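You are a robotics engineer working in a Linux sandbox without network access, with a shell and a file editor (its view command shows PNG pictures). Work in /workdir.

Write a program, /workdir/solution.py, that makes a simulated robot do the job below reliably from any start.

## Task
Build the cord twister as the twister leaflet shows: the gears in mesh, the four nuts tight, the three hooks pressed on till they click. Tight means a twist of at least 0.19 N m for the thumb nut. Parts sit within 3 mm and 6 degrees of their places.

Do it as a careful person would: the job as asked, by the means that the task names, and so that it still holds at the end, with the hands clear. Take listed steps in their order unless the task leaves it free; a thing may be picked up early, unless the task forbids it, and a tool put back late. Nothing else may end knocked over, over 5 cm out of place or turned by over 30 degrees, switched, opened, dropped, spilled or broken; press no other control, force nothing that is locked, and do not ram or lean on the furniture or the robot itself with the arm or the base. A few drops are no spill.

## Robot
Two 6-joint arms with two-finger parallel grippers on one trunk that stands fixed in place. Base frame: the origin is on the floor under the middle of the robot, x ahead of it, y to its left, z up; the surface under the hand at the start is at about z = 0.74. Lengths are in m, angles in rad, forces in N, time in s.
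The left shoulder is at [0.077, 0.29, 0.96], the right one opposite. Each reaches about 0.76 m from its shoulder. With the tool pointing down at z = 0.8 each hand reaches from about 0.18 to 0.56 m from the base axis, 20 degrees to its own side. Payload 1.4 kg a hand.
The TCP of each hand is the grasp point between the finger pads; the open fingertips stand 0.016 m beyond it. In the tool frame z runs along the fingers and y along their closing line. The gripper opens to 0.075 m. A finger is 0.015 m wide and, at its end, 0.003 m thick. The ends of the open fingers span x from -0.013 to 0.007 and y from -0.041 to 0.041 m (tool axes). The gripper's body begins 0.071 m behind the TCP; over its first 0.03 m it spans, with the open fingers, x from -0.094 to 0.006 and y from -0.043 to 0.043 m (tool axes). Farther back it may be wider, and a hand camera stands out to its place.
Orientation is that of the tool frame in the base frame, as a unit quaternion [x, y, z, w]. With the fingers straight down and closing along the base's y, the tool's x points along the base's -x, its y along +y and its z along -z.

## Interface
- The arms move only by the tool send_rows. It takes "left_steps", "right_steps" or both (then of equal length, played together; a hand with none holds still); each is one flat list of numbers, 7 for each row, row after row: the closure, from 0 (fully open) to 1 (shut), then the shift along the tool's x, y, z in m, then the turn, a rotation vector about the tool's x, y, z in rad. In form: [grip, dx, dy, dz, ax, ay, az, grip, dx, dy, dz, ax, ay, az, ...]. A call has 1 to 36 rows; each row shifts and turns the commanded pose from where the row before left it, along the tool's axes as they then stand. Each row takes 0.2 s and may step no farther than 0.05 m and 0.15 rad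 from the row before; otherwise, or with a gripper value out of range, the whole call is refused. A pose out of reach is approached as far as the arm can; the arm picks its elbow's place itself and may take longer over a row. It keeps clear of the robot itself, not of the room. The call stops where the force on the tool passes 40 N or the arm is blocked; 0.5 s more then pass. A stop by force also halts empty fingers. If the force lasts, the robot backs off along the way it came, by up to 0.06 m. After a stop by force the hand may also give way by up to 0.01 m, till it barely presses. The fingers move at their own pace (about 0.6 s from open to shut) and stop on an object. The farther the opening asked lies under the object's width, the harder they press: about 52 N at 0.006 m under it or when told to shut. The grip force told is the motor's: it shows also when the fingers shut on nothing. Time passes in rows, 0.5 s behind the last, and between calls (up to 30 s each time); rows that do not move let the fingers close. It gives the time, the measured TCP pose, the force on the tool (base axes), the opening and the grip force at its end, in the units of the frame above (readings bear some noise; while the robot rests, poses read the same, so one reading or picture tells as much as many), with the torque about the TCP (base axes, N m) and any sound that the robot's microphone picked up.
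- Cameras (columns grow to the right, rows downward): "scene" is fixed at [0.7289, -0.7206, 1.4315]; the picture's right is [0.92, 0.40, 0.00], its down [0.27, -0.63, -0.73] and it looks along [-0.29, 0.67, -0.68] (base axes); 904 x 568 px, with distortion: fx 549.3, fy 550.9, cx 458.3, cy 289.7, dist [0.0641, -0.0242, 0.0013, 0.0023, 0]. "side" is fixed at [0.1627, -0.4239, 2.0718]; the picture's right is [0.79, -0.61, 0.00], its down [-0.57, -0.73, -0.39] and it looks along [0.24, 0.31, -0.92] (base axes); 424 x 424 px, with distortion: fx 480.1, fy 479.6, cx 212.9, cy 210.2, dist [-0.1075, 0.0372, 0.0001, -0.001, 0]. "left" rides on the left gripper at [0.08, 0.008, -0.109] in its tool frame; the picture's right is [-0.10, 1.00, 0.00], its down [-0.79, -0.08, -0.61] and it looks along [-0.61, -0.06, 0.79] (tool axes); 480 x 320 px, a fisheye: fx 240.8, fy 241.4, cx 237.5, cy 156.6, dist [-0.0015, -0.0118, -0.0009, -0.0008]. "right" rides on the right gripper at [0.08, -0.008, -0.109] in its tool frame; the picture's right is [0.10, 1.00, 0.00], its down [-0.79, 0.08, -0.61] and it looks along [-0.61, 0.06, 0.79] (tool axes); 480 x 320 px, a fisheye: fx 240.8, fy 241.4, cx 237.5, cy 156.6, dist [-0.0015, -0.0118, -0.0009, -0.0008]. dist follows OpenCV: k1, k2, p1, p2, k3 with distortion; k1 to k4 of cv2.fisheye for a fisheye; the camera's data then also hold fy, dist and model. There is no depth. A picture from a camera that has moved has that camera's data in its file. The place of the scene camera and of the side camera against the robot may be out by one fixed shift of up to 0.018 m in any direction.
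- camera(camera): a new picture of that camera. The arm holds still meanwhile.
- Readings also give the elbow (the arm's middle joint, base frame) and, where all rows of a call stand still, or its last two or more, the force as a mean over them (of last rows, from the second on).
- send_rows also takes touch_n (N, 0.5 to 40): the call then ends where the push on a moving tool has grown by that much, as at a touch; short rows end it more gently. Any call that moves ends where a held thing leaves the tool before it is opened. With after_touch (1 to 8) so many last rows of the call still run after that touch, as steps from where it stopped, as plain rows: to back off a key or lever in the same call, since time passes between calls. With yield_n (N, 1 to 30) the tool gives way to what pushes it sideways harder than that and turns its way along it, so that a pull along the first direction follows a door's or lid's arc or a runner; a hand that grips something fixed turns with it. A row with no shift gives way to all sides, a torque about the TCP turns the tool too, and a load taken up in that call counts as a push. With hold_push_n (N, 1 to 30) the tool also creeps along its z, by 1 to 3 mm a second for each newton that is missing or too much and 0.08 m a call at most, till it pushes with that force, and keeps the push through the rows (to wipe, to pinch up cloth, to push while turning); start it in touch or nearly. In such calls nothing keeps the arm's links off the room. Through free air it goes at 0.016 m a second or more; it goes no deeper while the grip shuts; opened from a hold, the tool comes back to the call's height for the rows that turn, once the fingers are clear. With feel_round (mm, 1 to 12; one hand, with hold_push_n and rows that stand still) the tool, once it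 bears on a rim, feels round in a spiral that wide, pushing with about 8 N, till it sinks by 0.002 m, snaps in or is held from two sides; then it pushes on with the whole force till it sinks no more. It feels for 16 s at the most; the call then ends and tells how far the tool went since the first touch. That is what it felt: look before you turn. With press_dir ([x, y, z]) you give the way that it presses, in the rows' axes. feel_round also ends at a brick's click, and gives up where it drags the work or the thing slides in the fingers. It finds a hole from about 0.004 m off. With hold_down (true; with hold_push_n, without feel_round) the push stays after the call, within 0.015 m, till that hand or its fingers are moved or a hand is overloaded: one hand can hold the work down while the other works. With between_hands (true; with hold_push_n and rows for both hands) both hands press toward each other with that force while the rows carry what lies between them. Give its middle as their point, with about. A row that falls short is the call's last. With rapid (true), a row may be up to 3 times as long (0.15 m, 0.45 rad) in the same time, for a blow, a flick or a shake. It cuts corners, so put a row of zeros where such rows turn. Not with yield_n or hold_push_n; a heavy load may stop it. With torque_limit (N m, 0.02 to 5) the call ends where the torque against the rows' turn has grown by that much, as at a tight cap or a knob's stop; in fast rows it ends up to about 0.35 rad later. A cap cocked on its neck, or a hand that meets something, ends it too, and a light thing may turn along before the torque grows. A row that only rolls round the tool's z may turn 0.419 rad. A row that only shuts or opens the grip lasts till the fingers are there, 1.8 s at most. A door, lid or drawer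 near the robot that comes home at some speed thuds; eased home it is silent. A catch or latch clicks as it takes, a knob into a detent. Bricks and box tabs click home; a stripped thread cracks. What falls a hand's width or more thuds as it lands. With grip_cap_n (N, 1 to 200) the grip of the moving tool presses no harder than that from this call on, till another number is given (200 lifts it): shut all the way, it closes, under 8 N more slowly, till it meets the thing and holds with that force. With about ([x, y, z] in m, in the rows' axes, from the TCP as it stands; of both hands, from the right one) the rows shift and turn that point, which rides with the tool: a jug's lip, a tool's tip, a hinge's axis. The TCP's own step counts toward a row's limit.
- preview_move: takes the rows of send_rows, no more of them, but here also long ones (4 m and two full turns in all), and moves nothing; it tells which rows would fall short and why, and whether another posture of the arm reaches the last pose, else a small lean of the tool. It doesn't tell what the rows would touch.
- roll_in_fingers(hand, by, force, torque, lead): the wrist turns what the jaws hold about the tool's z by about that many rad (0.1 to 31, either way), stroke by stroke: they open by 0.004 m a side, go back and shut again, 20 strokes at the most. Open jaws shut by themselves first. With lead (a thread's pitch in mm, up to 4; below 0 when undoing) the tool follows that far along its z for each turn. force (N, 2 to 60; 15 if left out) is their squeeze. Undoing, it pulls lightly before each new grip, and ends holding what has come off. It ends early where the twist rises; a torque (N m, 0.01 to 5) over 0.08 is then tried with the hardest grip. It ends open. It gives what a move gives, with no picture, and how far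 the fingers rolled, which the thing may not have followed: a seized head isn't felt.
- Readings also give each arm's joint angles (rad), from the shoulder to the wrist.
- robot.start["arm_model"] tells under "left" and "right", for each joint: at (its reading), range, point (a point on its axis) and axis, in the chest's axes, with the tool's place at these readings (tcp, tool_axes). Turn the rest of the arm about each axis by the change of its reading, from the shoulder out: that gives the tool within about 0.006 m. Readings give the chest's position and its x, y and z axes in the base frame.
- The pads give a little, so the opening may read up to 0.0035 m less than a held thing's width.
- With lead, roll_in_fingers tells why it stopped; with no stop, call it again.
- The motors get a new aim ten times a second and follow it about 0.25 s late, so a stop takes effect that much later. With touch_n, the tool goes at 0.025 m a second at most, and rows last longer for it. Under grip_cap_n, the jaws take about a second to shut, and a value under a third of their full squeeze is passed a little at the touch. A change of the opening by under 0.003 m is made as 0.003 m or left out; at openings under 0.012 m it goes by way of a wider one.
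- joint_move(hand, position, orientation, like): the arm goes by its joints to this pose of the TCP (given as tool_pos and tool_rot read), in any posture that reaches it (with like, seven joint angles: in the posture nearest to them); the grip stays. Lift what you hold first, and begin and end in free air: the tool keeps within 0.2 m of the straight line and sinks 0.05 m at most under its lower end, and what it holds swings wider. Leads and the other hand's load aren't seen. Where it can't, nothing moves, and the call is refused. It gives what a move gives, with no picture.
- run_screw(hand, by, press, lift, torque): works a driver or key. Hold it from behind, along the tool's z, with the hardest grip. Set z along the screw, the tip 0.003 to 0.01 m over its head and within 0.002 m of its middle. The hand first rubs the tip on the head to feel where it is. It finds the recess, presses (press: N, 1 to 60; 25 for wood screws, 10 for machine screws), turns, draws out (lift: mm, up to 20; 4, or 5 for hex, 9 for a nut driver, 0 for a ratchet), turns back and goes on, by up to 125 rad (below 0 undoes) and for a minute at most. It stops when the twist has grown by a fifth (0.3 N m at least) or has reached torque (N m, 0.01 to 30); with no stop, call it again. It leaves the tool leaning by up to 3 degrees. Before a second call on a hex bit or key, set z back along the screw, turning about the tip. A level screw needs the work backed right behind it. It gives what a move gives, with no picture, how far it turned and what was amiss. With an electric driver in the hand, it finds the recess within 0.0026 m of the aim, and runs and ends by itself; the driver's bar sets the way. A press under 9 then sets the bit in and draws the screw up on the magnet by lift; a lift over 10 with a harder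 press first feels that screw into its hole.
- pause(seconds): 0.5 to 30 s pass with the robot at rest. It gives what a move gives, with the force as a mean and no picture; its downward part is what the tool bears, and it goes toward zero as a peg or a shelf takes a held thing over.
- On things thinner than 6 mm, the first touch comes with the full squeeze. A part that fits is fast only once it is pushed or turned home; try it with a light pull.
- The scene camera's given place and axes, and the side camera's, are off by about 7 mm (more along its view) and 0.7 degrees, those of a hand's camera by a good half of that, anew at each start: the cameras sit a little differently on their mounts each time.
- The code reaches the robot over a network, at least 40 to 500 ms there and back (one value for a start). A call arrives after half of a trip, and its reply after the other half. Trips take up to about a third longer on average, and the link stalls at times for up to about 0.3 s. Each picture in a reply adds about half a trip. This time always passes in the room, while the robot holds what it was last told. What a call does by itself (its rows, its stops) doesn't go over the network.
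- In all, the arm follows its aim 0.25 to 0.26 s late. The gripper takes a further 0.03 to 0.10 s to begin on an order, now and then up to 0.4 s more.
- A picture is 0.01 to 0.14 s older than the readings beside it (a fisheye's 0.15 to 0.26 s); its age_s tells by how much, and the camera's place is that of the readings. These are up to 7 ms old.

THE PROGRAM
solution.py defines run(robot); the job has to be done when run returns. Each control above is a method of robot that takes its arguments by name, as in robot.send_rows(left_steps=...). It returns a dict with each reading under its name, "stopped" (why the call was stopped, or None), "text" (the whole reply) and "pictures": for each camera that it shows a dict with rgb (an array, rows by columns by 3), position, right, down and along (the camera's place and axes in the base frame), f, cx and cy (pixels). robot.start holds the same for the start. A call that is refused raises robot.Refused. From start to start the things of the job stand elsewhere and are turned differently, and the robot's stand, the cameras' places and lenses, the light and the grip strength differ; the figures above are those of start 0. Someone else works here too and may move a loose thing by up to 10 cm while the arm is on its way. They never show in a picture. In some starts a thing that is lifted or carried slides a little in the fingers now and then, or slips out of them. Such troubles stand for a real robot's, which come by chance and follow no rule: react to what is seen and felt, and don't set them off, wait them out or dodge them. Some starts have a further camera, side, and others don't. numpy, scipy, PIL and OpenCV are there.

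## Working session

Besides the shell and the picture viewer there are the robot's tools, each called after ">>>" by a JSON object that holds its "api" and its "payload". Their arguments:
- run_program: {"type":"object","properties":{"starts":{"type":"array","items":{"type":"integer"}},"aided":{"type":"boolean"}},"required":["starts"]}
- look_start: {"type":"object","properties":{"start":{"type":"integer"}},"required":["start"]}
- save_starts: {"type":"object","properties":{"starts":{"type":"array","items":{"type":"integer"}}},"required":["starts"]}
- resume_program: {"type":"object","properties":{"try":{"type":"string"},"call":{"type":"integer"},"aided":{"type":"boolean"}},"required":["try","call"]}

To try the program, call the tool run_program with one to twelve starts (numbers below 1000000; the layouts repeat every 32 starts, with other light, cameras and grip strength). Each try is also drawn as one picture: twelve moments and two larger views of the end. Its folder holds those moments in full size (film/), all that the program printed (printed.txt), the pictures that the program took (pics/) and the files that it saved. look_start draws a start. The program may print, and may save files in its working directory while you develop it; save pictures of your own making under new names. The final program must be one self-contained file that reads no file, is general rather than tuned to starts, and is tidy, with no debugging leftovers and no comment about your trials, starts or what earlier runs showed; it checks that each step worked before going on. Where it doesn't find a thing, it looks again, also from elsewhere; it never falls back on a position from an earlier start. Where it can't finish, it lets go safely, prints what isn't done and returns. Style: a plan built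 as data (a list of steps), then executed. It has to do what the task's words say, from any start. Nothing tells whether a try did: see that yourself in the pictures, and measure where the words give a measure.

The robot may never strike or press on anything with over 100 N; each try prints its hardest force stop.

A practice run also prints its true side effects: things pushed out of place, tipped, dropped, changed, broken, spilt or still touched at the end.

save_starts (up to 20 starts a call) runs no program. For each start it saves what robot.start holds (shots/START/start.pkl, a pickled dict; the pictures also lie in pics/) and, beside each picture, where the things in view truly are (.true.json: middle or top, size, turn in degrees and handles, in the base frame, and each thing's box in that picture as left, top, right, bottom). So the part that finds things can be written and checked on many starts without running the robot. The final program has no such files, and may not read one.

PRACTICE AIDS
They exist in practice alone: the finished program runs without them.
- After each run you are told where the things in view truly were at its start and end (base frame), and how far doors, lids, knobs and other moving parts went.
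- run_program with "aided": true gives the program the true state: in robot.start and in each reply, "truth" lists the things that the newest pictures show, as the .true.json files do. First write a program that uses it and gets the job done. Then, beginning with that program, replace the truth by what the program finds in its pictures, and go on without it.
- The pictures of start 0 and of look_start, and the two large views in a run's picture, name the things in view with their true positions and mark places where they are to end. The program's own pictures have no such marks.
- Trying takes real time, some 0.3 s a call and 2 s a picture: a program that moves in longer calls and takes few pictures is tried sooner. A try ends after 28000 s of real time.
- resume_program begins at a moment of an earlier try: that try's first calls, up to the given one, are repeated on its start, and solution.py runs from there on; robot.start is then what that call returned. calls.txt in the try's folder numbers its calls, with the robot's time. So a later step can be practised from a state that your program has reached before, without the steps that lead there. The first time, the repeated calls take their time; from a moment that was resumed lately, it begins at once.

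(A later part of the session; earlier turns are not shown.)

>>> {"api": "run_program", "payload": {"starts": [1,3,15,19,21,24,27,28,30], "aided": true}}

```text
start 1: the program ran to its end; ended at 477 s after 198 calls; force stops 0; side effects: none; picture: runs/033_start1/film.png
truly, at the start (base frame, m): drive gear middle [0.491, 0.324, 0.783], turned 88.0 degrees; small gear middle [0.565, 0.24, 0.8], turned -90.0 degrees; small gear middle [0.505, 0.24, 0.8], turned -90.0 degrees; small gear middle [0.445, 0.24, 0.8], turned -90.0 degrees; spacer middle [0.678, -0.055, 0.766], turned -59.0 degrees; spacer middle [0.4, 0.15, 0.766], turned -174.0 degrees; spacer middle [0.552, -0.27, 0.758], turned -140.0 degrees; spacer middle [0.417, -0.247, 0.766], turned 1.0 degrees; gear cover middle [0.622, -0.157, 0.775], turned -90.0 degrees; thumb nut middle [0.424, -0.018, 0.755], turned -80.0 degrees; thumb nut middle [0.709, 0.029, 0.755], turned 118.0 degrees; thumb nut middle [0.516, -0.15, 0.755], turned 26.0 degrees; thumb nut middle [0.387, -0.147, 0.755], turned 90.0 degrees; strand hook middle [0.642, 0.39, 0.75], turned 8.0 degrees; strand hook middle [0.507, 0.408, 0.75], turned 169.0 degrees; strand hook middle [0.693, 0.242, 0.756], turned -20.0 degrees
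truly, at the end (base frame, m): drive gear middle [0.428, 0.348, 0.771], turned 90.0 degrees; small gear middle [0.565, 0.24, 0.8], turned -90.0 degrees; small gear middle [0.505, 0.24, 0.8], turned -90.0 degrees; small gear middle [0.445, 0.24, 0.8], turned -90.0 degrees; spacer middle [0.678, -0.055, 0.766], turned -59.0 degrees; spacer middle [0.4, 0.15, 0.766], turned -174.0 degrees; spacer middle [0.552, -0.27, 0.758], turned -140.0 degrees; spacer middle [0.417, -0.247, 0.766], turned 1.0 degrees; gear cover middle [0.622, -0.157, 0.775], turned -90.0 degrees; thumb nut middle [0.424, -0.018, 0.755], turned -80.0 degrees; thumb nut middle [0.71, 0.026, 0.755], turned 115.0 degrees; thumb nut middle [0.516, -0.15, 0.755], turned 26.0 degrees; thumb nut middle [0.387, -0.147, 0.755], turned 90.0 degrees; strand hook middle [0.598, 0.415, 0.749], turned 33.0 degrees; strand hook middle [0.507, 0.408, 0.75], turned 169.0 degrees; strand hook middle [0.693, 0.242, 0.756], turned -20.0 degrees
left 20 set the drive gear in push push nopush calls 198 real 527 cpu 104 MB 538

start 3: the program ran to its end; ended at 620 s after 228 calls; force stops 0; side effects: none; picture: runs/033_start3/film.png
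truly, at the start (base frame, m): drive gear middle [0.637, 0.4, 0.783], turned -104.0 degrees; small gear middle [0.565, 0.29, 0.8], turned -90.0 degrees; small gear middle [0.505, 0.29, 0.8], turned -90.0 degrees; small gear middle [0.445, 0.29, 0.8], turned -90.0 degrees; spacer middle [0.392, -0.043, 0.766], turned -81.0 degrees; spacer middle [0.366, 0.138, 0.748], turned 89.0 degrees; spacer middle [0.435, -0.28, 0.758], turned -43.0 degrees; spacer middle [0.398, -0.273, 0.758], turned -54.0 degrees; gear cover middle [0.622, -0.107, 0.775], turned -90.0 degrees; thumb nut middle [0.695, 0.074, 0.755], turned -175.0 degrees; thumb nut middle [0.675, -0.012, 0.755], turned -162.0 degrees; thumb nut middle [0.44, -0.218, 0.748], turned -152.0 degrees; thumb nut middle [0.554, -0.259, 0.747], turned -162.0 degrees; strand hook middle [0.536, 0.348, 0.756], turned -112.0 degrees; strand hook middle [0.443, 0.152, 0.756], turned -154.0 degrees; strand hook middle [0.404, 0.322, 0.756], turned 47.0 degrees
truly, at the end (base frame, m): drive gear middle [0.637, 0.4, 0.783], turned -104.0 degrees; small gear middle [0.565, 0.29, 0.8], turned -90.0 degrees; small gear middle [0.505, 0.29, 0.8], turned -90.0 degrees; small gear middle [0.445, 0.29, 0.8], turned -90.0 degrees; spacer middle [0.392, -0.043, 0.766], turned -81.0 degrees; spacer middle [0.366, 0.138, 0.748], turned 89.0 degrees; spacer middle [0.435, -0.28, 0.758], turned -43.0 degrees; spacer middle [0.398, -0.273, 0.758], turned -54.0 degrees; gear cover middle [0.622, -0.107, 0.775], turned -90.0 degrees; thumb nut middle [0.695, 0.031, 0.758], turned -179.0 degrees; thumb nut middle [0.675, -0.012, 0.755], turned -162.0 degrees; thumb nut middle [0.44, -0.218, 0.748], turned -153.0 degrees; thumb nut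 middle [0.554, -0.259, 0.747], turned -162.0 degrees; strand hook middle [0.536, 0.348, 0.756], turned -112.0 degrees; strand hook middle [0.444, 0.152, 0.756], turned -154.0 degrees; strand hook middle [0.404, 0.322, 0.756], turned 47.0 degrees
left 20 set the drive gear in push push push push push push push nopush calls 228 real 623 cpu 126 MB 470

start 15: the program ran to its end; ended at 655 s after 254 calls; force stops 0; side effects: none; picture: runs/033_start15/film.png
truly, at the start (base frame, m): drive gear middle [0.499, 0.369, 0.783], turned 21.0 degrees; small gear middle [0.565, 0.29, 0.8], turned -90.0 degrees; small gear middle [0.505, 0.29, 0.8], turned -90.0 degrees; small gear middle [0.445, 0.29, 0.8], turned -90.0 degrees; spacer middle [0.411, 0.215, 0.766], turned -28.0 degrees; spacer middle [0.458, 0.028, 0.766], turned -74.0 degrees; spacer middle [0.457, -0.09, 0.766], turned -43.0 degrees; spacer middle [0.403, -0.143, 0.766], turned 7.0 degrees; gear cover middle [0.622, -0.107, 0.775], turned -90.0 degrees; thumb nut middle [0.388, -0.058, 0.755], turned 162.0 degrees; thumb nut middle [0.607, 0.0, 0.755], turned -10.0 degrees; thumb nut middle [0.505, -0.282, 0.747], turned 164.0 degrees; thumb nut middle [0.376, -0.234, 0.747], turned 171.0 degrees; strand hook middle [0.55, 0.462, 0.748], turned 102.0 degrees; strand hook middle [0.71, 0.294, 0.756], turned -102.0 degrees; strand hook middle [0.724, 0.17, 0.75], turned 135.0 degrees
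truly, at the end (base frame, m): drive gear middle [0.499, 0.369, 0.783], turned 21.0 degrees; small gear middle [0.565, 0.29, 0.8], turned -90.0 degrees; small gear middle [0.505, 0.29, 0.8], turned -90.0 degrees; small gear middle [0.445, 0.29, 0.8], turned -90.0 degrees; spacer middle [0.411, 0.215, 0.766], turned -28.0 degrees; spacer middle [0.458, 0.028, 0.766], turned -74.0 degrees; spacer middle [0.457, -0.09, 0.766], turned -43.0 degrees; spacer middle [0.403, -0.143, 0.766], turned 7.0 degrees; gear cover middle [0.622, -0.107, 0.775], turned -90.0 degrees; thumb nut middle [0.388, -0.058, 0.755], turned 162.0 degrees; thumb nut middle [0.607, 0.0, 0.755], turned -10.0 degrees; thumb nut middle [0.505, -0.282, 0.747], turned 164.0 degrees; thumb nut middle [0.376, -0.234, 0.747], turned 171.0 degrees; strand hook middle [0.55, 0.462, 0.748], turned 102.0 degrees; strand hook middle [0.618, 0.336, 0.757], turned 38.0 degrees; strand hook middle [0.613, 0.492, 0.748], turned -9.0 degrees
left 20 set the drive gear in push push push push push push push push calls 254 real 653 cpu 130 MB 452

start 19: the program ran to its end; ended at 351 s after 157 calls; force stops 0; side effects: none; picture: runs/033_start19/film.png
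truly, at the start (base frame, m): drive gear middle [0.72, 0.399, 0.775], turned -68.0 degrees; small gear middle [0.565, 0.29, 0.8], turned -90.0 degrees; small gear middle [0.505, 0.29, 0.8], turned -90.0 degrees; small gear middle [0.445, 0.29, 0.8], turned -90.0 degrees; spacer middle [0.361, -0.019, 0.748], turned -86.0 degrees; spacer middle [0.374, -0.055, 0.758], turned -111.0 degrees; spacer middle [0.51, -0.141, 0.766], turned 76.0 degrees; spacer middle [0.461, -0.194, 0.766], turned -78.0 degrees; gear cover middle [0.622, -0.107, 0.775], turned -90.0 degrees; thumb nut middle [0.422, 0.075, 0.755], turned -2.0 degrees; thumb nut middle [0.478, -0.009, 0.755], turned -173.0 degrees; thumb nut middle [0.501, -0.098, 0.755], turned -96.0 degrees; thumb nut middle [0.453, -0.241, 0.747], turned 152.0 degrees; strand hook middle [0.379, 0.212, 0.756], turned 84.0 degrees; strand hook middle [0.711, 0.141, 0.756], turned -115.0 degrees; strand hook middle [0.367, 0.429, 0.761], turned -8.0 degrees
truly, at the end (base frame, m): drive gear middle [0.72, 0.399, 0.775], turned -68.0 degrees; small gear middle [0.565, 0.29, 0.8], turned -90.0 degrees; small gear middle [0.505, 0.29, 0.8], turned -90.0 degrees; small gear middle [0.445, 0.29, 0.8], turned -90.0 degrees; spacer middle [0.361, -0.019, 0.748], turned -86.0 degrees; spacer middle [0.374, -0.055, 0.758], turned -111.0 degrees; spacer middle [0.51, -0.141, 0.766], turned 76.0 degrees; spacer middle [0.461, -0.194, 0.766], turned -78.0 degrees; gear cover middle [0.622, -0.107, 0.775], turned -90.0 degrees; thumb nut middle [0.422, 0.075, 0.755], turned -2.0 degrees; thumb nut middle [0.478, -0.009, 0.755], turned -173.0 degrees; thumb nut middle [0.501, -0.098, 0.755], turned -96.0 degrees; thumb nut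 middle [0.453, -0.241, 0.747], turned 152.0 degrees; strand hook middle [0.379, 0.212, 0.756], turned 84.0 degrees; strand hook middle [0.792, 0.214, 0.749], turned -150.0 degrees; strand hook middle [0.367, 0.429, 0.761], turned -8.0 degrees
left 20 set the drive gear in push nopush calls 157 real 426 cpu 80 MB 416

start 21: the program ran to its end; ended at 473 s after 201 calls; force stops 0; side effects: none; picture: runs/033_start21/film.png
truly, at the start (base frame, m): drive gear middle [0.412, 0.215, 0.783], turned 71.0 degrees; small gear middle [0.565, 0.29, 0.8], turned -90.0 degrees; small gear middle [0.505, 0.29, 0.8], turned -90.0 degrees; small gear middle [0.445, 0.29, 0.8], turned -90.0 degrees; spacer middle [0.367, 0.154, 0.748], turned -90.0 degrees; spacer middle [0.423, 0.046, 0.766], turned -33.0 degrees; spacer middle [0.367, -0.103, 0.748], turned -92.0 degrees; spacer middle [0.407, -0.161, 0.766], turned 47.0 degrees; gear cover middle [0.622, -0.107, 0.775], turned -90.0 degrees; thumb nut middle [0.714, 0.12, 0.755], turned -24.0 degrees; thumb nut middle [0.373, 0.107, 0.752], turned 62.0 degrees; thumb nut middle [0.623, -0.282, 0.747], turned 83.0 degrees; thumb nut middle [0.571, -0.223, 0.747], turned -37.0 degrees; strand hook middle [0.703, 0.356, 0.756], turned -153.0 degrees; strand hook middle [0.583, 0.223, 0.756], turned 11.0 degrees; strand hook middle [0.38, 0.276, 0.756], turned 54.0 degrees
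truly, at the end (base frame, m): drive gear middle [0.412, 0.215, 0.783], turned 71.0 degrees; small gear middle [0.565, 0.29, 0.8], turned -90.0 degrees; small gear middle [0.505, 0.29, 0.8], turned -90.0 degrees; small gear middle [0.445, 0.29, 0.8], turned -90.0 degrees; spacer middle [0.367, 0.154, 0.748], turned -90.0 degrees; spacer middle [0.423, 0.046, 0.766], turned -33.0 degrees; spacer middle [0.367, -0.103, 0.748], turned -92.0 degrees; spacer middle [0.407, -0.161, 0.766], turned 47.0 degrees; gear cover middle [0.622, -0.107, 0.775], turned -90.0 degrees; thumb nut middle [0.635, 0.223, 0.755], turned -20.0 degrees; thumb nut middle [0.373, 0.107, 0.752], turned 62.0 degrees; thumb nut middle [0.623, -0.282, 0.747], turned 83.0 degrees; thumb nut middle [0.571, -0.223, 0.747], turned -37.0 degrees; strand hook middle [0.633, 0.389, 0.757], turned -122.0 degrees; strand hook middle [0.583, 0.223, 0.756], turned 11.0 degrees; strand hook middle [0.38, 0.276, 0.756], turned 54.0 degrees
left 20 set the drive gear in push push push push calls 201 real 545 cpu 103 MB 464

start 24: the program ran to its end; ended at 424 s after 176 calls; force stops 0; side effects: none; picture: runs/033_start24/film.png
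truly, at the start (base frame, m): drive gear middle [0.453, 0.345, 0.783], turned -42.0 degrees; small gear middle [0.565, 0.24, 0.8], turned -90.0 degrees; small gear middle [0.505, 0.24, 0.8], turned -90.0 degrees; small gear middle [0.445, 0.24, 0.8], turned -90.0 degrees; spacer middle [0.39, 0.094, 0.766], turned -139.0 degrees; spacer middle [0.386, -0.01, 0.766], turned -77.0 degrees; spacer middle [0.482, -0.144, 0.766], turned 31.0 degrees; spacer middle [0.491, -0.309, 0.758], turned 19.0 degrees; gear cover middle [0.622, -0.157, 0.775], turned -90.0 degrees; thumb nut middle [0.373, -0.076, 0.752], turned -85.0 degrees; thumb nut middle [0.432, -0.124, 0.755], turned -90.0 degrees; thumb nut middle [0.445, -0.299, 0.747], turned -11.0 degrees; thumb nut middle [0.613, -0.268, 0.75], turned -121.0 degrees; strand hook middle [0.712, 0.28, 0.756], turned -107.0 degrees; strand hook middle [0.717, 0.104, 0.75], turned -53.0 degrees; strand hook middle [0.384, 0.188, 0.75], turned 91.0 degrees
truly, at the end (base frame, m): drive gear middle [0.453, 0.345, 0.783], turned -42.0 degrees; small gear middle [0.565, 0.24, 0.8], turned -90.0 degrees; small gear middle [0.505, 0.24, 0.8], turned -90.0 degrees; small gear middle [0.445, 0.24, 0.8], turned -90.0 degrees; spacer middle [0.39, 0.094, 0.766], turned -139.0 degrees; spacer middle [0.386, -0.01, 0.766], turned -77.0 degrees; spacer middle [0.482, -0.144, 0.766], turned 31.0 degrees; spacer middle [0.491, -0.309, 0.758], turned 19.0 degrees; gear cover middle [0.622, -0.157, 0.775], turned -90.0 degrees; thumb nut middle [0.373, -0.076, 0.752], turned -85.0 degrees; thumb nut middle [0.432, -0.124, 0.755], turned -90.0 degrees; thumb nut middle [0.445, -0.299, 0.747], turned -11.0 degrees; thumb nut middle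 [0.613, -0.269, 0.75], turned -121.0 degrees; strand hook middle [0.712, 0.28, 0.756], turned -107.0 degrees; strand hook middle [0.713, 0.106, 0.75], turned -89.0 degrees; strand hook middle [0.384, 0.188, 0.75], turned 91.0 degrees
left 20 set the drive gear in nopush push push nopush calls 176 real 476 cpu 98 MB 464

start 27: the program ran to its end; ended at 501 s after 190 calls; force stops 0; side effects: none; picture: runs/033_start27/film.png
truly, at the start (base frame, m): drive gear middle [0.377, 0.158, 0.775], turned 0.0 degrees; small gear middle [0.565, 0.19, 0.8], turned -90.0 degrees; small gear middle [0.505, 0.19, 0.8], turned -90.0 degrees; small gear middle [0.445, 0.19, 0.8], turned -90.0 degrees; spacer middle [0.736, -0.047, 0.748], turned -93.0 degrees; spacer middle [0.437, -0.1, 0.766], turned 2.0 degrees; spacer middle [0.583, -0.378, 0.758], turned 105.0 degrees; spacer middle [0.433, -0.373, 0.758], turned 49.0 degrees; gear cover middle [0.622, -0.207, 0.775], turned -90.0 degrees; thumb nut middle [0.392, -0.12, 0.755], turned 150.0 degrees; thumb nut middle [0.376, -0.048, 0.748], turned 70.0 degrees; thumb nut middle [0.714, -0.213, 0.755], turned 45.0 degrees; thumb nut middle [0.532, -0.38, 0.747], turned 174.0 degrees; strand hook middle [0.702, 0.201, 0.756], turned -175.0 degrees; strand hook middle [0.714, 0.063, 0.759], turned 140.0 degrees; strand hook middle [0.433, 0.263, 0.756], turned -126.0 degrees
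truly, at the end (base frame, m): drive gear middle [0.377, 0.158, 0.775], turned 0.0 degrees; small gear middle [0.565, 0.19, 0.8], turned -90.0 degrees; small gear middle [0.505, 0.19, 0.8], turned -90.0 degrees; small gear middle [0.445, 0.19, 0.8], turned -90.0 degrees; spacer middle [0.736, -0.047, 0.748], turned -93.0 degrees; spacer middle [0.437, -0.1, 0.766], turned 2.0 degrees; spacer middle [0.583, -0.378, 0.758], turned 105.0 degrees; spacer middle [0.433, -0.373, 0.758], turned 49.0 degrees; gear cover middle [0.622, -0.207, 0.775], turned -90.0 degrees; thumb nut middle [0.392, -0.12, 0.755], turned 150.0 degrees; thumb nut middle [0.376, -0.048, 0.748], turned 70.0 degrees; thumb nut middle [0.714, -0.213, 0.755], turned 45.0 degrees; thumb nut middle [0.532, -0.38, 0.747], turned 174.0 degrees; strand hook middle [0.682, 0.238, 0.769], turned 28.0 degrees; strand hook middle [0.714, 0.065, 0.753], turned 120.0 degrees; strand hook middle [0.433, 0.263, 0.756], turned -126.0 degrees
left 20 set the drive gear in nopush push push nopush nopush calls 190 real 517 cpu 105 MB 527

start 28: the program ran to its end; ended at 467 s after 214 calls; force stops 0; side effects: none; picture: runs/033_start28/film.png
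truly, at the start (base frame, m): drive gear middle [0.473, 0.436, 0.783], turned 41.0 degrees; small gear middle [0.565, 0.29, 0.8], turned -90.0 degrees; small gear middle [0.505, 0.29, 0.8], turned -90.0 degrees; small gear middle [0.445, 0.29, 0.8], turned -90.0 degrees; spacer middle [0.387, 0.002, 0.766], turned -46.0 degrees; spacer middle [0.685, 0.008, 0.766], turned 64.0 degrees; spacer middle [0.537, -0.222, 0.758], turned 0.0 degrees; spacer middle [0.493, -0.25, 0.758], turned -44.0 degrees; gear cover middle [0.622, -0.107, 0.775], turned -90.0 degrees; thumb nut middle [0.43, 0.031, 0.755], turned -143.0 degrees; thumb nut middle [0.504, -0.061, 0.755], turned 33.0 degrees; thumb nut middle [0.526, -0.137, 0.755], turned -10.0 degrees; thumb nut middle [0.451, -0.13, 0.755], turned 78.0 degrees; strand hook middle [0.694, 0.381, 0.756], turned -143.0 degrees; strand hook middle [0.702, 0.429, 0.756], turned -102.0 degrees; strand hook middle [0.685, 0.063, 0.756], turned -9.0 degrees
truly, at the end (base frame, m): drive gear middle [0.473, 0.436, 0.783], turned 41.0 degrees; small gear middle [0.565, 0.29, 0.8], turned -90.0 degrees; small gear middle [0.505, 0.29, 0.8], turned -90.0 degrees; small gear middle [0.445, 0.29, 0.8], turned -90.0 degrees; spacer middle [0.387, 0.002, 0.766], turned -46.0 degrees; spacer middle [0.685, 0.008, 0.766], turned 64.0 degrees; spacer middle [0.537, -0.222, 0.758], turned 0.0 degrees; spacer middle [0.493, -0.25, 0.758], turned -44.0 degrees; gear cover middle [0.622, -0.107, 0.775], turned -90.0 degrees; thumb nut middle [0.43, 0.031, 0.755], turned -143.0 degrees; thumb nut middle [0.504, -0.061, 0.755], turned 33.0 degrees; thumb nut middle [0.526, -0.137, 0.755], turned -10.0 degrees; thumb nut middle [0.451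, -0.13, 0.755], turned 78.0 degrees; strand hook middle [0.648, 0.419, 0.757], turned -100.0 degrees; strand hook middle [0.605, 0.461, 0.748], turned -139.0 degrees; strand hook middle [0.685, 0.063, 0.756], turned -9.0 degrees
left 20 set the drive gear in push push push calls 214 real 507 cpu 100 MB 465

start 30: the program ran to its end; ended at 318 s after 145 calls; force stops 0; side effects: none; picture: runs/033_start30/film.png
truly, at the start (base frame, m): drive gear middle [0.475, 0.174, 0.783], turned -10.0 degrees; small gear middle [0.615, 0.24, 0.8], turned -90.0 degrees; small gear middle [0.555, 0.24, 0.8], turned -90.0 degrees; small gear middle [0.495, 0.24, 0.8], turned -90.0 degrees; spacer middle [0.438, -0.041, 0.766], turned -124.0 degrees; spacer middle [0.756, 0.016, 0.766], turned 16.0 degrees; spacer middle [0.633, -0.327, 0.758], turned 127.0 degrees; spacer middle [0.509, -0.291, 0.758], turned 157.0 degrees; gear cover middle [0.672, -0.157, 0.775], turned -90.0 degrees; thumb nut middle [0.423, 0.04, 0.752], turned -85.0 degrees; thumb nut middle [0.422, -0.1, 0.747], turned -120.0 degrees; thumb nut middle [0.444, -0.218, 0.755], turned -179.0 degrees; thumb nut middle [0.505, -0.147, 0.755], turned -142.0 degrees; strand hook middle [0.636, 0.191, 0.756], turned -52.0 degrees; strand hook middle [0.569, 0.39, 0.75], turned -27.0 degrees; strand hook middle [0.478, 0.386, 0.756], turned -38.0 degrees
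truly, at the end (base frame, m): drive gear middle [0.475, 0.174, 0.783], turned -10.0 degrees; small gear middle [0.615, 0.24, 0.8], turned -90.0 degrees; small gear middle [0.555, 0.24, 0.8], turned -90.0 degrees; small gear middle [0.495, 0.24, 0.8], turned -90.0 degrees; spacer middle [0.438, -0.041, 0.766], turned -124.0 degrees; spacer middle [0.756, 0.016, 0.766], turned 16.0 degrees; spacer middle [0.633, -0.327, 0.758], turned 127.0 degrees; spacer middle [0.509, -0.291, 0.758], turned 157.0 degrees; gear cover middle [0.672, -0.157, 0.775], turned -90.0 degrees; thumb nut middle [0.423, 0.04, 0.752], turned -85.0 degrees; thumb nut middle [0.422, -0.1, 0.747], turned -120.0 degrees; thumb nut middle [0.444, -0.218, 0.755], turned -179.0 degrees; thumb nut middle [0.505, -0.147, 0.755], turned -142.0 degrees; strand hook middle [0.636, 0.191, 0.756], turned -52.0 degrees; strand hook middle [0.569, 0.39, 0.75], turned -27.0 degrees; strand hook middle [0.478, 0.386, 0.756], turned -38.0 degrees
left 20 set the drive gear in nopush calls 145 real 377 cpu 69 MB 455
```

```bash
cd /workdir && wc -l src/*.py && ls runs | tail -30
```

```text
   120 src/a_head.py
    61 src/b_arm.py
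   122 src/c_shape.py
    62 src/d_parts.py
   190 src/e_vision.py
   269 src/f_hand.py
    80 src/g_space.py
    76 src/h_calibrate.py
   216 src/i_grasp.py
   160 src/j_find.py
   143 src/k_cell.py
   113 src/l_finder.py
   149 src/m_handle.py
   155 src/n_push.py
   292 src/o_build.py
    44 src/z_plan.py
  2252 total
029_start0
029_start10
029_start13
029_start16
029_start5
029_start9
030_start13
031_start0
031_start10
031_start13
031_start16
031_start5
031_start9
032_start10
032_start13
032_start16
032_start2
032_start5
032_start7
032_start8
032_start9
033_start1
033_start15
033_start19
033_start21
033_start24
033_start27
033_start28
033_start3
033_start30
```

```bash
cd /workdir && cat src/a_head.py src/b_arm.py src/c_shape.py src/d_parts.py
```

```text
"""Builds the cord twister with two arms, guided by the hand cameras."""
import copy
import functools
import itertools

import cv2
import numpy as np
from scipy.linalg import block_diag
from scipy.ndimage import map_coordinates
from scipy.spatial import ConvexHull
from scipy.spatial.transform import Rotation

MM = 0.001
DEG = np.pi / 180
UP = np.array([0.0, 0.0, 1.0])


class Trouble(Exception):
    """A step did not work out; the message says what was seen or felt."""


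# ---------------------------------------------------------------- poses

def unit(v):
    v = np.asarray(v, float)
    return v / (np.linalg.norm(v, axis=-1, keepdims=True) + 1e-12)


def wrap(angle, period=2 * np.pi):
    return (angle + period / 2) % period - period / 2


def turn(vector):
    """Rotation matrices of rotation vectors."""
    vector = np.array(vector, float)
    if vector.ndim == 1:
        return cv2.Rodrigues(vector)[0]
    return Rotation.from_rotvec(vector.reshape(-1, 3)).as_matrix().reshape(vector.shape + (3,))


def turn_vector(matrix):
    return Rotation.from_matrix(matrix[..., :3, :3]).as_rotvec()


def about(axis, angle):
    return turn(np.multiply.outer(angle, np.eye(3)["xyz".index(axis)]))


def pose(rotation=np.eye(3), place=(0, 0, 0)):
    rotation, place = np.asarray(rotation, float), np.asarray(place, float)
    result = np.zeros(np.broadcast_shapes(rotation.shape[:-2], place.shape[:-1]) + (4, 4))
    result[..., :3, :3], result[..., :3, 3], result[..., 3, 3] = rotation, place, 1
    return result


def inverse(frame):
    back = np.swapaxes(frame[..., :3, :3], -1, -2)
    return pose(back, -(back @ frame[..., :3, 3:])[..., 0])


def apply(frame, points):
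    moved = np.asarray(points, float) @ np.swapaxes(frame[..., :3, :3], -1, -2)
    return moved + (frame[..., None, :3, 3] if frame.ndim > 2 and np.ndim(points) > 1 else frame[..., :3, 3])


def shifted(frame, shift):
    return pose(frame[..., :3, :3], frame[..., :3, 3] + shift)


def nudged(frame, step):
    """The frame shifted by step[:3] and turned about its origin by step[3:], in its parent's axes."""
    step = np.asarray(step, float)
    return pose(turn(step[..., 3:]) @ frame[..., :3, :3], frame[..., :3, 3] + step[..., :3])


def difference(frame, other):
    """The step that nudges other into frame."""
    spin = turn_vector(frame[..., :3, :3] @ np.swapaxes(other[..., :3, :3], -1, -2))
    return np.concatenate([frame[..., :3, 3] - other[..., :3, 3], spin], -1)


def swung(frame, centre, vector):
    """The frame turned about the point centre."""
    rotation = turn(vector)
    return pose(rotation, centre - rotation @ centre) @ frame


def heading(vector):
    return np.arctan2(vector[..., 1], vector[..., 0])


def tool_axes(yaw, tilt):
    """Fingers down, then tipped by tilt toward the heading yaw; the closing line stays level."""
    return about("z", yaw) @ about("y", np.pi - np.asarray(tilt))


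def align(source, target):
    """The least rotation vector that takes the direction source to target."""
    axis = np.cross(unit(source), unit(target))
    return unit(axis) * np.arctan2(np.linalg.norm(axis), unit(source) @ unit(target))


def spread(place, spin):
    """Covariance of a pose from its standard deviations."""
    return np.diag(np.r_[np.broadcast_to(place, 3), np.broadcast_to(spin, 3)] ** 2.0)


def spin_doubt(frame, angle):
    """Covariance of a pose that may be turned about its own z."""
    return block_diag(np.zeros((3, 3)), np.outer(frame[:3, 2], frame[:3, 2]) * angle ** 2)


def jacobian(function, x, h=1e-6):
    value = function(x)
    return value, np.stack([(function(x + h * e) - value) / h for e in np.eye(len(x))], -1)


def grid(*axes):
    return [a.ravel() for a in np.meshgrid(*axes, indexing="ij")]


# ---------------------------------------------------------------- arm

class Arm:
    """Closed-form kinematics. Joints: heading, shoulder, elbow, wrist pitch, wrist sway, roll."""

    def __init__(self, model, chest):
        used = [0, 1, 3, 4, 5, 6]
        at, limits = np.array(model["at"])[used], np.array(model["range"])[used] + [0.05, -0.05]
        point = np.array(model["point"])[used] + chest
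        axes = Rotation.from_matrix(np.array(model["tool_axes"]).T).as_matrix()
        self.start = pose(axes, np.array(model["tcp"]) + chest)
        self.root = np.r_[point[0, :2], point[1, 2]]
        self.stand_off = np.linalg.norm(point[1] - self.root)
        self.upper, self.fore = np.linalg.norm(point[2:4] - point[1:3], axis=1)
        self.crook = at[2] - np.linalg.norm(align(point[2] - point[1], point[3] - point[2]))
        sway_axis = unit(np.array(model["axis"])[used][4])
        wrist = point[4] + sway_axis * ((point[3] - point[4]) @ sway_axis)
        self.neck = np.linalg.norm(wrist - point[3])
        self.reach = axes.T @ (self.start[:3, 3] - wrist) * [1, 0, 1]
        self.low = np.r_[-2.0, limits[1, 0], self.crook + 0.31, limits[3, 0], limits[4, 0] - np.pi / 2, limits[5, 0]]
        self.high = np.r_[2.0, limits[1:4, 1], limits[4, 1] - np.pi / 2, limits[5, 1]]

    @staticmethod
    def _plane(angle):
        out = np.stack([np.cos(angle), np.sin(angle), 0 * angle], -1)
        return out, np.cross(UP, out), lambda a: np.sin(a)[..., None] * out + np.cos(a)[..., None] * UP

    def forward(self, joints):
        head, shoulder, elbow, pitch, sway, roll = np.moveaxis(np.asarray(joints, float), -1, 0)
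        out, side, lean = self._plane(head)
        total = shoulder + elbow + pitch
        wrist = (self.root + self.stand_off * out + self.upper * lean(shoulder)
                 + self.fore * lean(shoulder + elbow - self.crook) + self.neck * lean(total))
        z = np.cos(sway)[..., None] * lean(total) + np.sin(sway)[..., None] * side
        level = lean(total + np.pi / 2)
        x = np.cos(roll)[..., None] * level + np.sin(roll)[..., None] * np.cross(z, level)
        axes = np.stack([x, np.cross(z, x), z], -1)
        return pose(axes, wrist + axes @ self.reach)

    def joints(self, frame):
        x, z = frame[..., :3, 0], frame[..., :3, 2]
        wrist = frame[..., :3, 3] - frame[..., :3, :3] @ self.reach - self.root
        head = heading(wrist)
        out, side, lean = self._plane(head)
        total = np.arctan2((z * out).sum(-1), z[..., 2]) % (2 * np.pi)
        sway = np.arcsin(np.clip((z * side).sum(-1), -1, 1))
        level = lean(total + np.pi / 2)
        roll = np.arctan2((x * np.cross(z, level)).sum(-1), (x * level).sum(-1))
        link = wrist - self.stand_off * out - self.neck * lean(total)
        cosine = ((link ** 2).sum(-1) - self.upper ** 2 - self.fore ** 2) / (2 * self.upper * self.fore)
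        bend = np.arccos(np.clip(cosine, -1, 1))
        shoulder = (np.arctan2((link * out).sum(-1), link[..., 2])
                    - np.arctan2(self.fore * np.sin(bend), self.upper + self.fore * np.cos(bend)))
        elbow = bend + self.crook
        return np.stack([head, shoulder, elbow, total - shoulder - elbow, sway, roll], -1)

    def margin(self, joints):
        """How far the nearest joint is from its end; below zero out of reach."""
        return np.minimum(joints - self.low, self.high - joints).min(-1)


# ---------------------------------------------------------------- shapes

WIRE_RADIUS = 1.0 * MM


def box(low, high):
    return np.array(list(itertools.product(*zip(low, high))), float)


def path_marks(points, spacing=2.0):
    """Evenly spread points with their directions along a polyline."""
    points = np.asarray(points, float)
    lengths = np.r_[0, np.cumsum(np.linalg.norm(np.diff(points, axis=0), axis=1))]
    count = max(2, int(round(lengths[-1] / spacing)))
    at = (np.arange(count) + 0.5) * lengths[-1] / count
    piece = np.searchsorted(lengths, at) - 1
    direction = unit(points[piece + 1] - points[piece])
    return np.c_[points[piece] + direction * (at - lengths[piece])[:, None], direction]


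def ring_marks(x, y, z, radius, spacing=2.0):
    count = max(10, int(2 * np.pi * radius / spacing))
    angle = (np.arange(count) + 0.5) * 2 * np.pi / count
    cos, sin = np.cos(angle), np.sin(angle)
    return np.c_[x + radius * cos, y + radius * sin, z + 0 * cos, -sin, cos, 0 * cos]


def square_marks(half_x, half_y, z, spacing=4.0):
    corners = [(half_x * a, half_y * b, z) for a, b in ((1, 1), (-1, 1), (-1, -1), (1, -1), (1, 1))]
    return np.vstack([path_marks(corners[i:i + 2], spacing)[1:-1] for i in range(4)])


class Shape:
    """A solid of upright cylinders (x, y, bottom, top, radius) and convex hulls, given in mm.

    marks are points and directions of its sharp edges, and sides the cylinders whose outline shows.
    wire is the middle line of a thin wire on it. bulk is a plainer shape around it, for keeping clear of it.
    """

    def __init__(self, cylinders=(), hulls=(), marks=(), sides=None, wire=None, bulk=None):
        self.bulk = bulk or self
        self.wire = np.zeros((0, 6)) if wire is None else path_marks(wire) * [MM, MM, MM, 1, 1, 1]
        self.cylinders = np.array(cylinders, float).reshape(-1, 5) * MM
        self.sides = self.cylinders if sides is None else np.array(sides, float).reshape(-1, 5) * MM
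        self.corners = [np.array(corners, float) * MM for corners in hulls]
        self.hulls = [np.unique(ConvexHull(c).equations.round(7), axis=0) for c in self.corners]
        self.marks = np.vstack([np.zeros((0, 6)), *marks]) * [MM, MM, MM, 1, 1, 1]
        rims = [ring_marks(x, y, z, r, 5 * MM)[:, :3] for x, y, low, top, r in self.cylinders
                for z in np.linspace(low, top, 2 + int((top - low) / 0.012))]
        self.skin = np.vstack(rims + self.corners + [self.wire[:, :3]])
        self.low, self.high = self.skin.min(0), self.skin.max(0)
        self.middle = (self.low + self.high) / 2
        self.radius = np.linalg.norm(self.skin - self.middle, axis=1).max()

    def edges(self, eye):
        across = np.c_[WIRE_RADIUS * unit(np.cross(self.wire[:, 3:], eye - self.wire[:, :3])), 0 * self.wire[:, 3:]]
        found = [self.marks, self.wire + across, self.wire - across]
        for x, y, low, top, radius in self.sides:
            offset = eye[:2] - (x, y)
            half = np.arccos(min(radius / (np.linalg.norm(offset) + 1e-9), 1))
            count = max(2, int((top - low) / (2 * MM)))
            z = low + (np.arange(count) + 0.5) * (top - low) / count
            for angle in heading(offset) + np.array([-half, half]):
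                found.append(np.c_[0 * z + x + radius * np.cos(angle), 0 * z + y + radius * np.sin(angle),
                                   z, 0 * z, 0 * z, 0 * z + 1])
        found = np.vstack(found)
        return found[:, :3], found[:, 3:]

    def hides(self, eye, points, grown=-0.2 * MM):
        """Which of the points lie behind the solid, seen from eye."""
        ray = points - eye
        ray = np.where(abs(ray) < 1e-9, 1e-9, ray)
        hidden = np.zeros(len(points), bool)
        for x, y, low, top, radius in self.cylinders:
            offset = eye[:2] - (x, y)
            a, b = (ray[:, :2] ** 2).sum(1), ray[:, :2] @ offset
            square = b * b - a * (offset @ offset - (radius + grown) ** 2)
            root = np.sqrt(np.maximum(square, 0))
            ends = np.sort((np.array([low - grown, top + grown]) - eye[2]) / ray[:, 2:], axis=1)
            enter, leave = np.maximum((-b - root) / a, ends[:, 0]), np.minimum((-b + root) / a, ends[:, 1])
            hidden |= (square > 0) & (np.maximum(enter, 0) < np.minimum(leave, 1))
        for planes in self.hulls:
            slope = ray @ planes[:, :3].T
            slope = np.where(abs(slope) < 1e-12, 1e-12, slope)
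            cut = (grown - planes[:, :3] @ eye - planes[:, 3]) / slope
            hidden |= np.where(slope < 0, cut, 0).max(1) < np.where(slope > 0, cut, 1).min(1).clip(None, 1)
        return hidden

    def distance(self, points):
        nearest = np.full(len(points), 1.0)
        for x, y, low, top, radius in self.cylinders:
            out = np.hypot(points[:, 0] - x, points[:, 1] - y) - radius
            over = np.maximum(low - points[:, 2], points[:, 2] - top)
            nearest = np.minimum(nearest, np.where((out > 0) & (over > 0), np.hypot(out, over), np.maximum(out, over)))
        for planes in self.hulls:
            nearest = np.minimum(nearest, (points @ planes[:, :3].T + planes[:, 3]).max(1))
        return nearest


class Body:
    """A shape at a pose that is known to within the covariance doubt."""

    def __init__(self, shape, frame, doubt=None):
        self.shape, self.frame, self.doubt = shape, frame, doubt

    @property
    def middle(self):
        return apply(self.frame, self.shape.middle)

    def hides(self, eye, points, **grown):
        back = inverse(self.frame)
        return self.shape.hides(apply(back, eye), apply(back, points), **grown)

    def distance(self, points, horizon=0.06):
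        """Distances to the body, exact as far as the horizon."""
        local, shape = apply(inverse(self.frame), points), self.shape.bulk
        near = ((local > shape.low - horizon) & (local < shape.high + horizon)).all(-1)
        found = np.full(near.shape, horizon)
        found[near] = np.minimum(shape.distance(local[near]), horizon)
        return found


# ---------------------------------------------------------------- the kit (mm)

TABLE_LEVEL, MAT_LEVEL, PLATE_LEVEL = 0.740, 0.748, 0.778
SHAFT_CIRCLE = 40.5
BUSHES = [(0.0, 0.0)] + [(SHAFT_CIRCLE * np.cos(a), SHAFT_CIRCLE * np.sin(a)) for a in np.radians([0, 120, 240])]
STUDS = [(58.0, 58.0), (58.0, -58.0), (-58.0, 58.0), (-58.0, -58.0)]
BUSH_TOP, STUD_TOP = 12.2, 54.3

BASE = Shape(
    cylinders=[(x, y, 0, BUSH_TOP, 9.3) for x, y in BUSHES] + [(x, y, 0, STUD_TOP, 2.8) for x, y in STUDS],
    hulls=[box((-78, -78, -8), (78, 78, 0))],
    marks=[square_marks(78, 78, 0), square_marks(78, 78, -8)]
    + [ring_marks(x, y, z, r) for x, y in BUSHES for z, r in ((0, 9.3), (BUSH_TOP, 9.3), (BUSH_TOP, 3.5))],
    sides=[(x, y, 0, BUSH_TOP, 9.3) for x, y in BUSHES])


def gear_shape(teeth, root, tip, bottom, top, hub_top, height):
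    hub, shaft = 7.9, 3.7
    flank = np.array([(root, -2.15), (tip, -1.0), (tip, 1.0), (root, 2.15)])
    marks = [ring_marks(0, 0, z, r) for z, r in ((top, hub), (hub_top, hub), (hub_top, shaft), (height, 2.3))]
    hulls = []
    for spin in about("z", np.arange(teeth) * 2 * np.pi / teeth):
        faces = [np.c_[flank, [z] * 4] @ spin.T for z in (bottom, top)]
        hulls.append(np.vstack(faces))
        for a, b, c, d in faces:
            marks += [path_marks([a, b]), path_marks([c, d]), np.r_[(b + c) / 2, unit(c - b)][None]]
    round_parts = [(0, 0, 0, height, shaft), (0, 0, top, hub_top, hub)]
    return Shape(round_parts + [(0, 0, bottom, top, root)], hulls, marks,
                 sides=[(0, 0, 1, bottom, shaft), round_parts[1], (0, 0, hub_top, height - 2, shaft)],
                 bulk=Shape(round_parts + [(0, 0, bottom, top, tip)]))


DRIVE_GEAR = gear_shape(20, 22.0, 27.0, 34.0, 43.2, 54.5, 70.0)
SMALL_GEAR = gear_shape(12, 12.0, 16.9, 11.7, 20.8, 32.2, 52.0)
SPACER = Shape([(0, 0, 0, 35.5, 7.9)], marks=[ring_marks(0, 0, z, r) for z in (0, 35.5) for r in (7.9, 3.8)])
NUT = Shape([(0, 0, 0, 6, 6.9), (0, 0, 6, 14, 12.4)],
            marks=[ring_marks(0, 0, z, r) for z, r in ((0, 3.1), (0, 6.9), (6, 6.9), (6, 12.4), (14, 12.4), (14, 3.1))])
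HOOK = Shape([(0, 0, 0, 17, 8.7)], marks=[ring_marks(0, 0, z, r) for z, r in ((0, 3.9), (0, 8.7), (17, 8.7))],
             wire=[(0, 0, 17), (0, 0, 23.5)] + [(6.9 * np.cos(a), 0, 33.2 + 6.9 * np.sin(a))
                                                for a in np.radians(np.arange(-45, 176, 20))],
             bulk=Shape([(0, 0, 0, 17, 8.7), (0, 0, 17, 25, 1.5), (0, 0, 25, 41, 8)]))
COVER = Shape(
    cylinders=[(0, 0, 4, 22.5, 10.8)], hulls=[box((-72, -72, 0), (72, 72, 4))],
    marks=[square_marks(72, 72, 0), square_marks(72, 72, 4)]
    + [ring_marks(0, 0, z, r) for z, r in ((4, 10.8), (22.5, 10.8), (22.5, 4.3))]
    + [ring_marks(x, y, 4, 3.7) for x, y in STUDS] + [ring_marks(x, y, 4, 6.9) for x, y in BUSHES[1:]])
TWISTER = Shape(hulls=[box((-72, -72, 0), (72, 72, 58))])

# The work station, in the axes of the base.
MAT = Shape(hulls=[box((-205, -322, -60), (125, 320, -30))])
STOPS = Shape(hulls=[box((-88, -88, -30), (88, 88, -13))])
RACK = Shape(hulls=[box((-171, 155, -30), (85, 195.5, 8))])
RACK_HOLES = [(-25, 175), (-85, 175), (-145, 175)]
RAILS = Shape(hulls=[box((-25, -268, -30), (95, -180, -14))])
LEAFLET = Shape(hulls=[[(x, y, z) for y in (-212, 212) for x, z in ((0, 0), (158, 276), (212, 0))]])
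LEAFLET_PLACE = np.array([175, 38, -36]) * MM
TABLE = Shape(hulls=[box((-245, -1000, -136), (1000, 1000, -38))])

# The robot's own stand, in the robot's axes.
STAND = Shape(cylinders=[(60, y, 850, 1000, 75) for y in (-300, 300)],
              hulls=[box((-100, -450, 794), (177, 450, 866)), box((-100, -125, 600), (125, 125, 808))])
```

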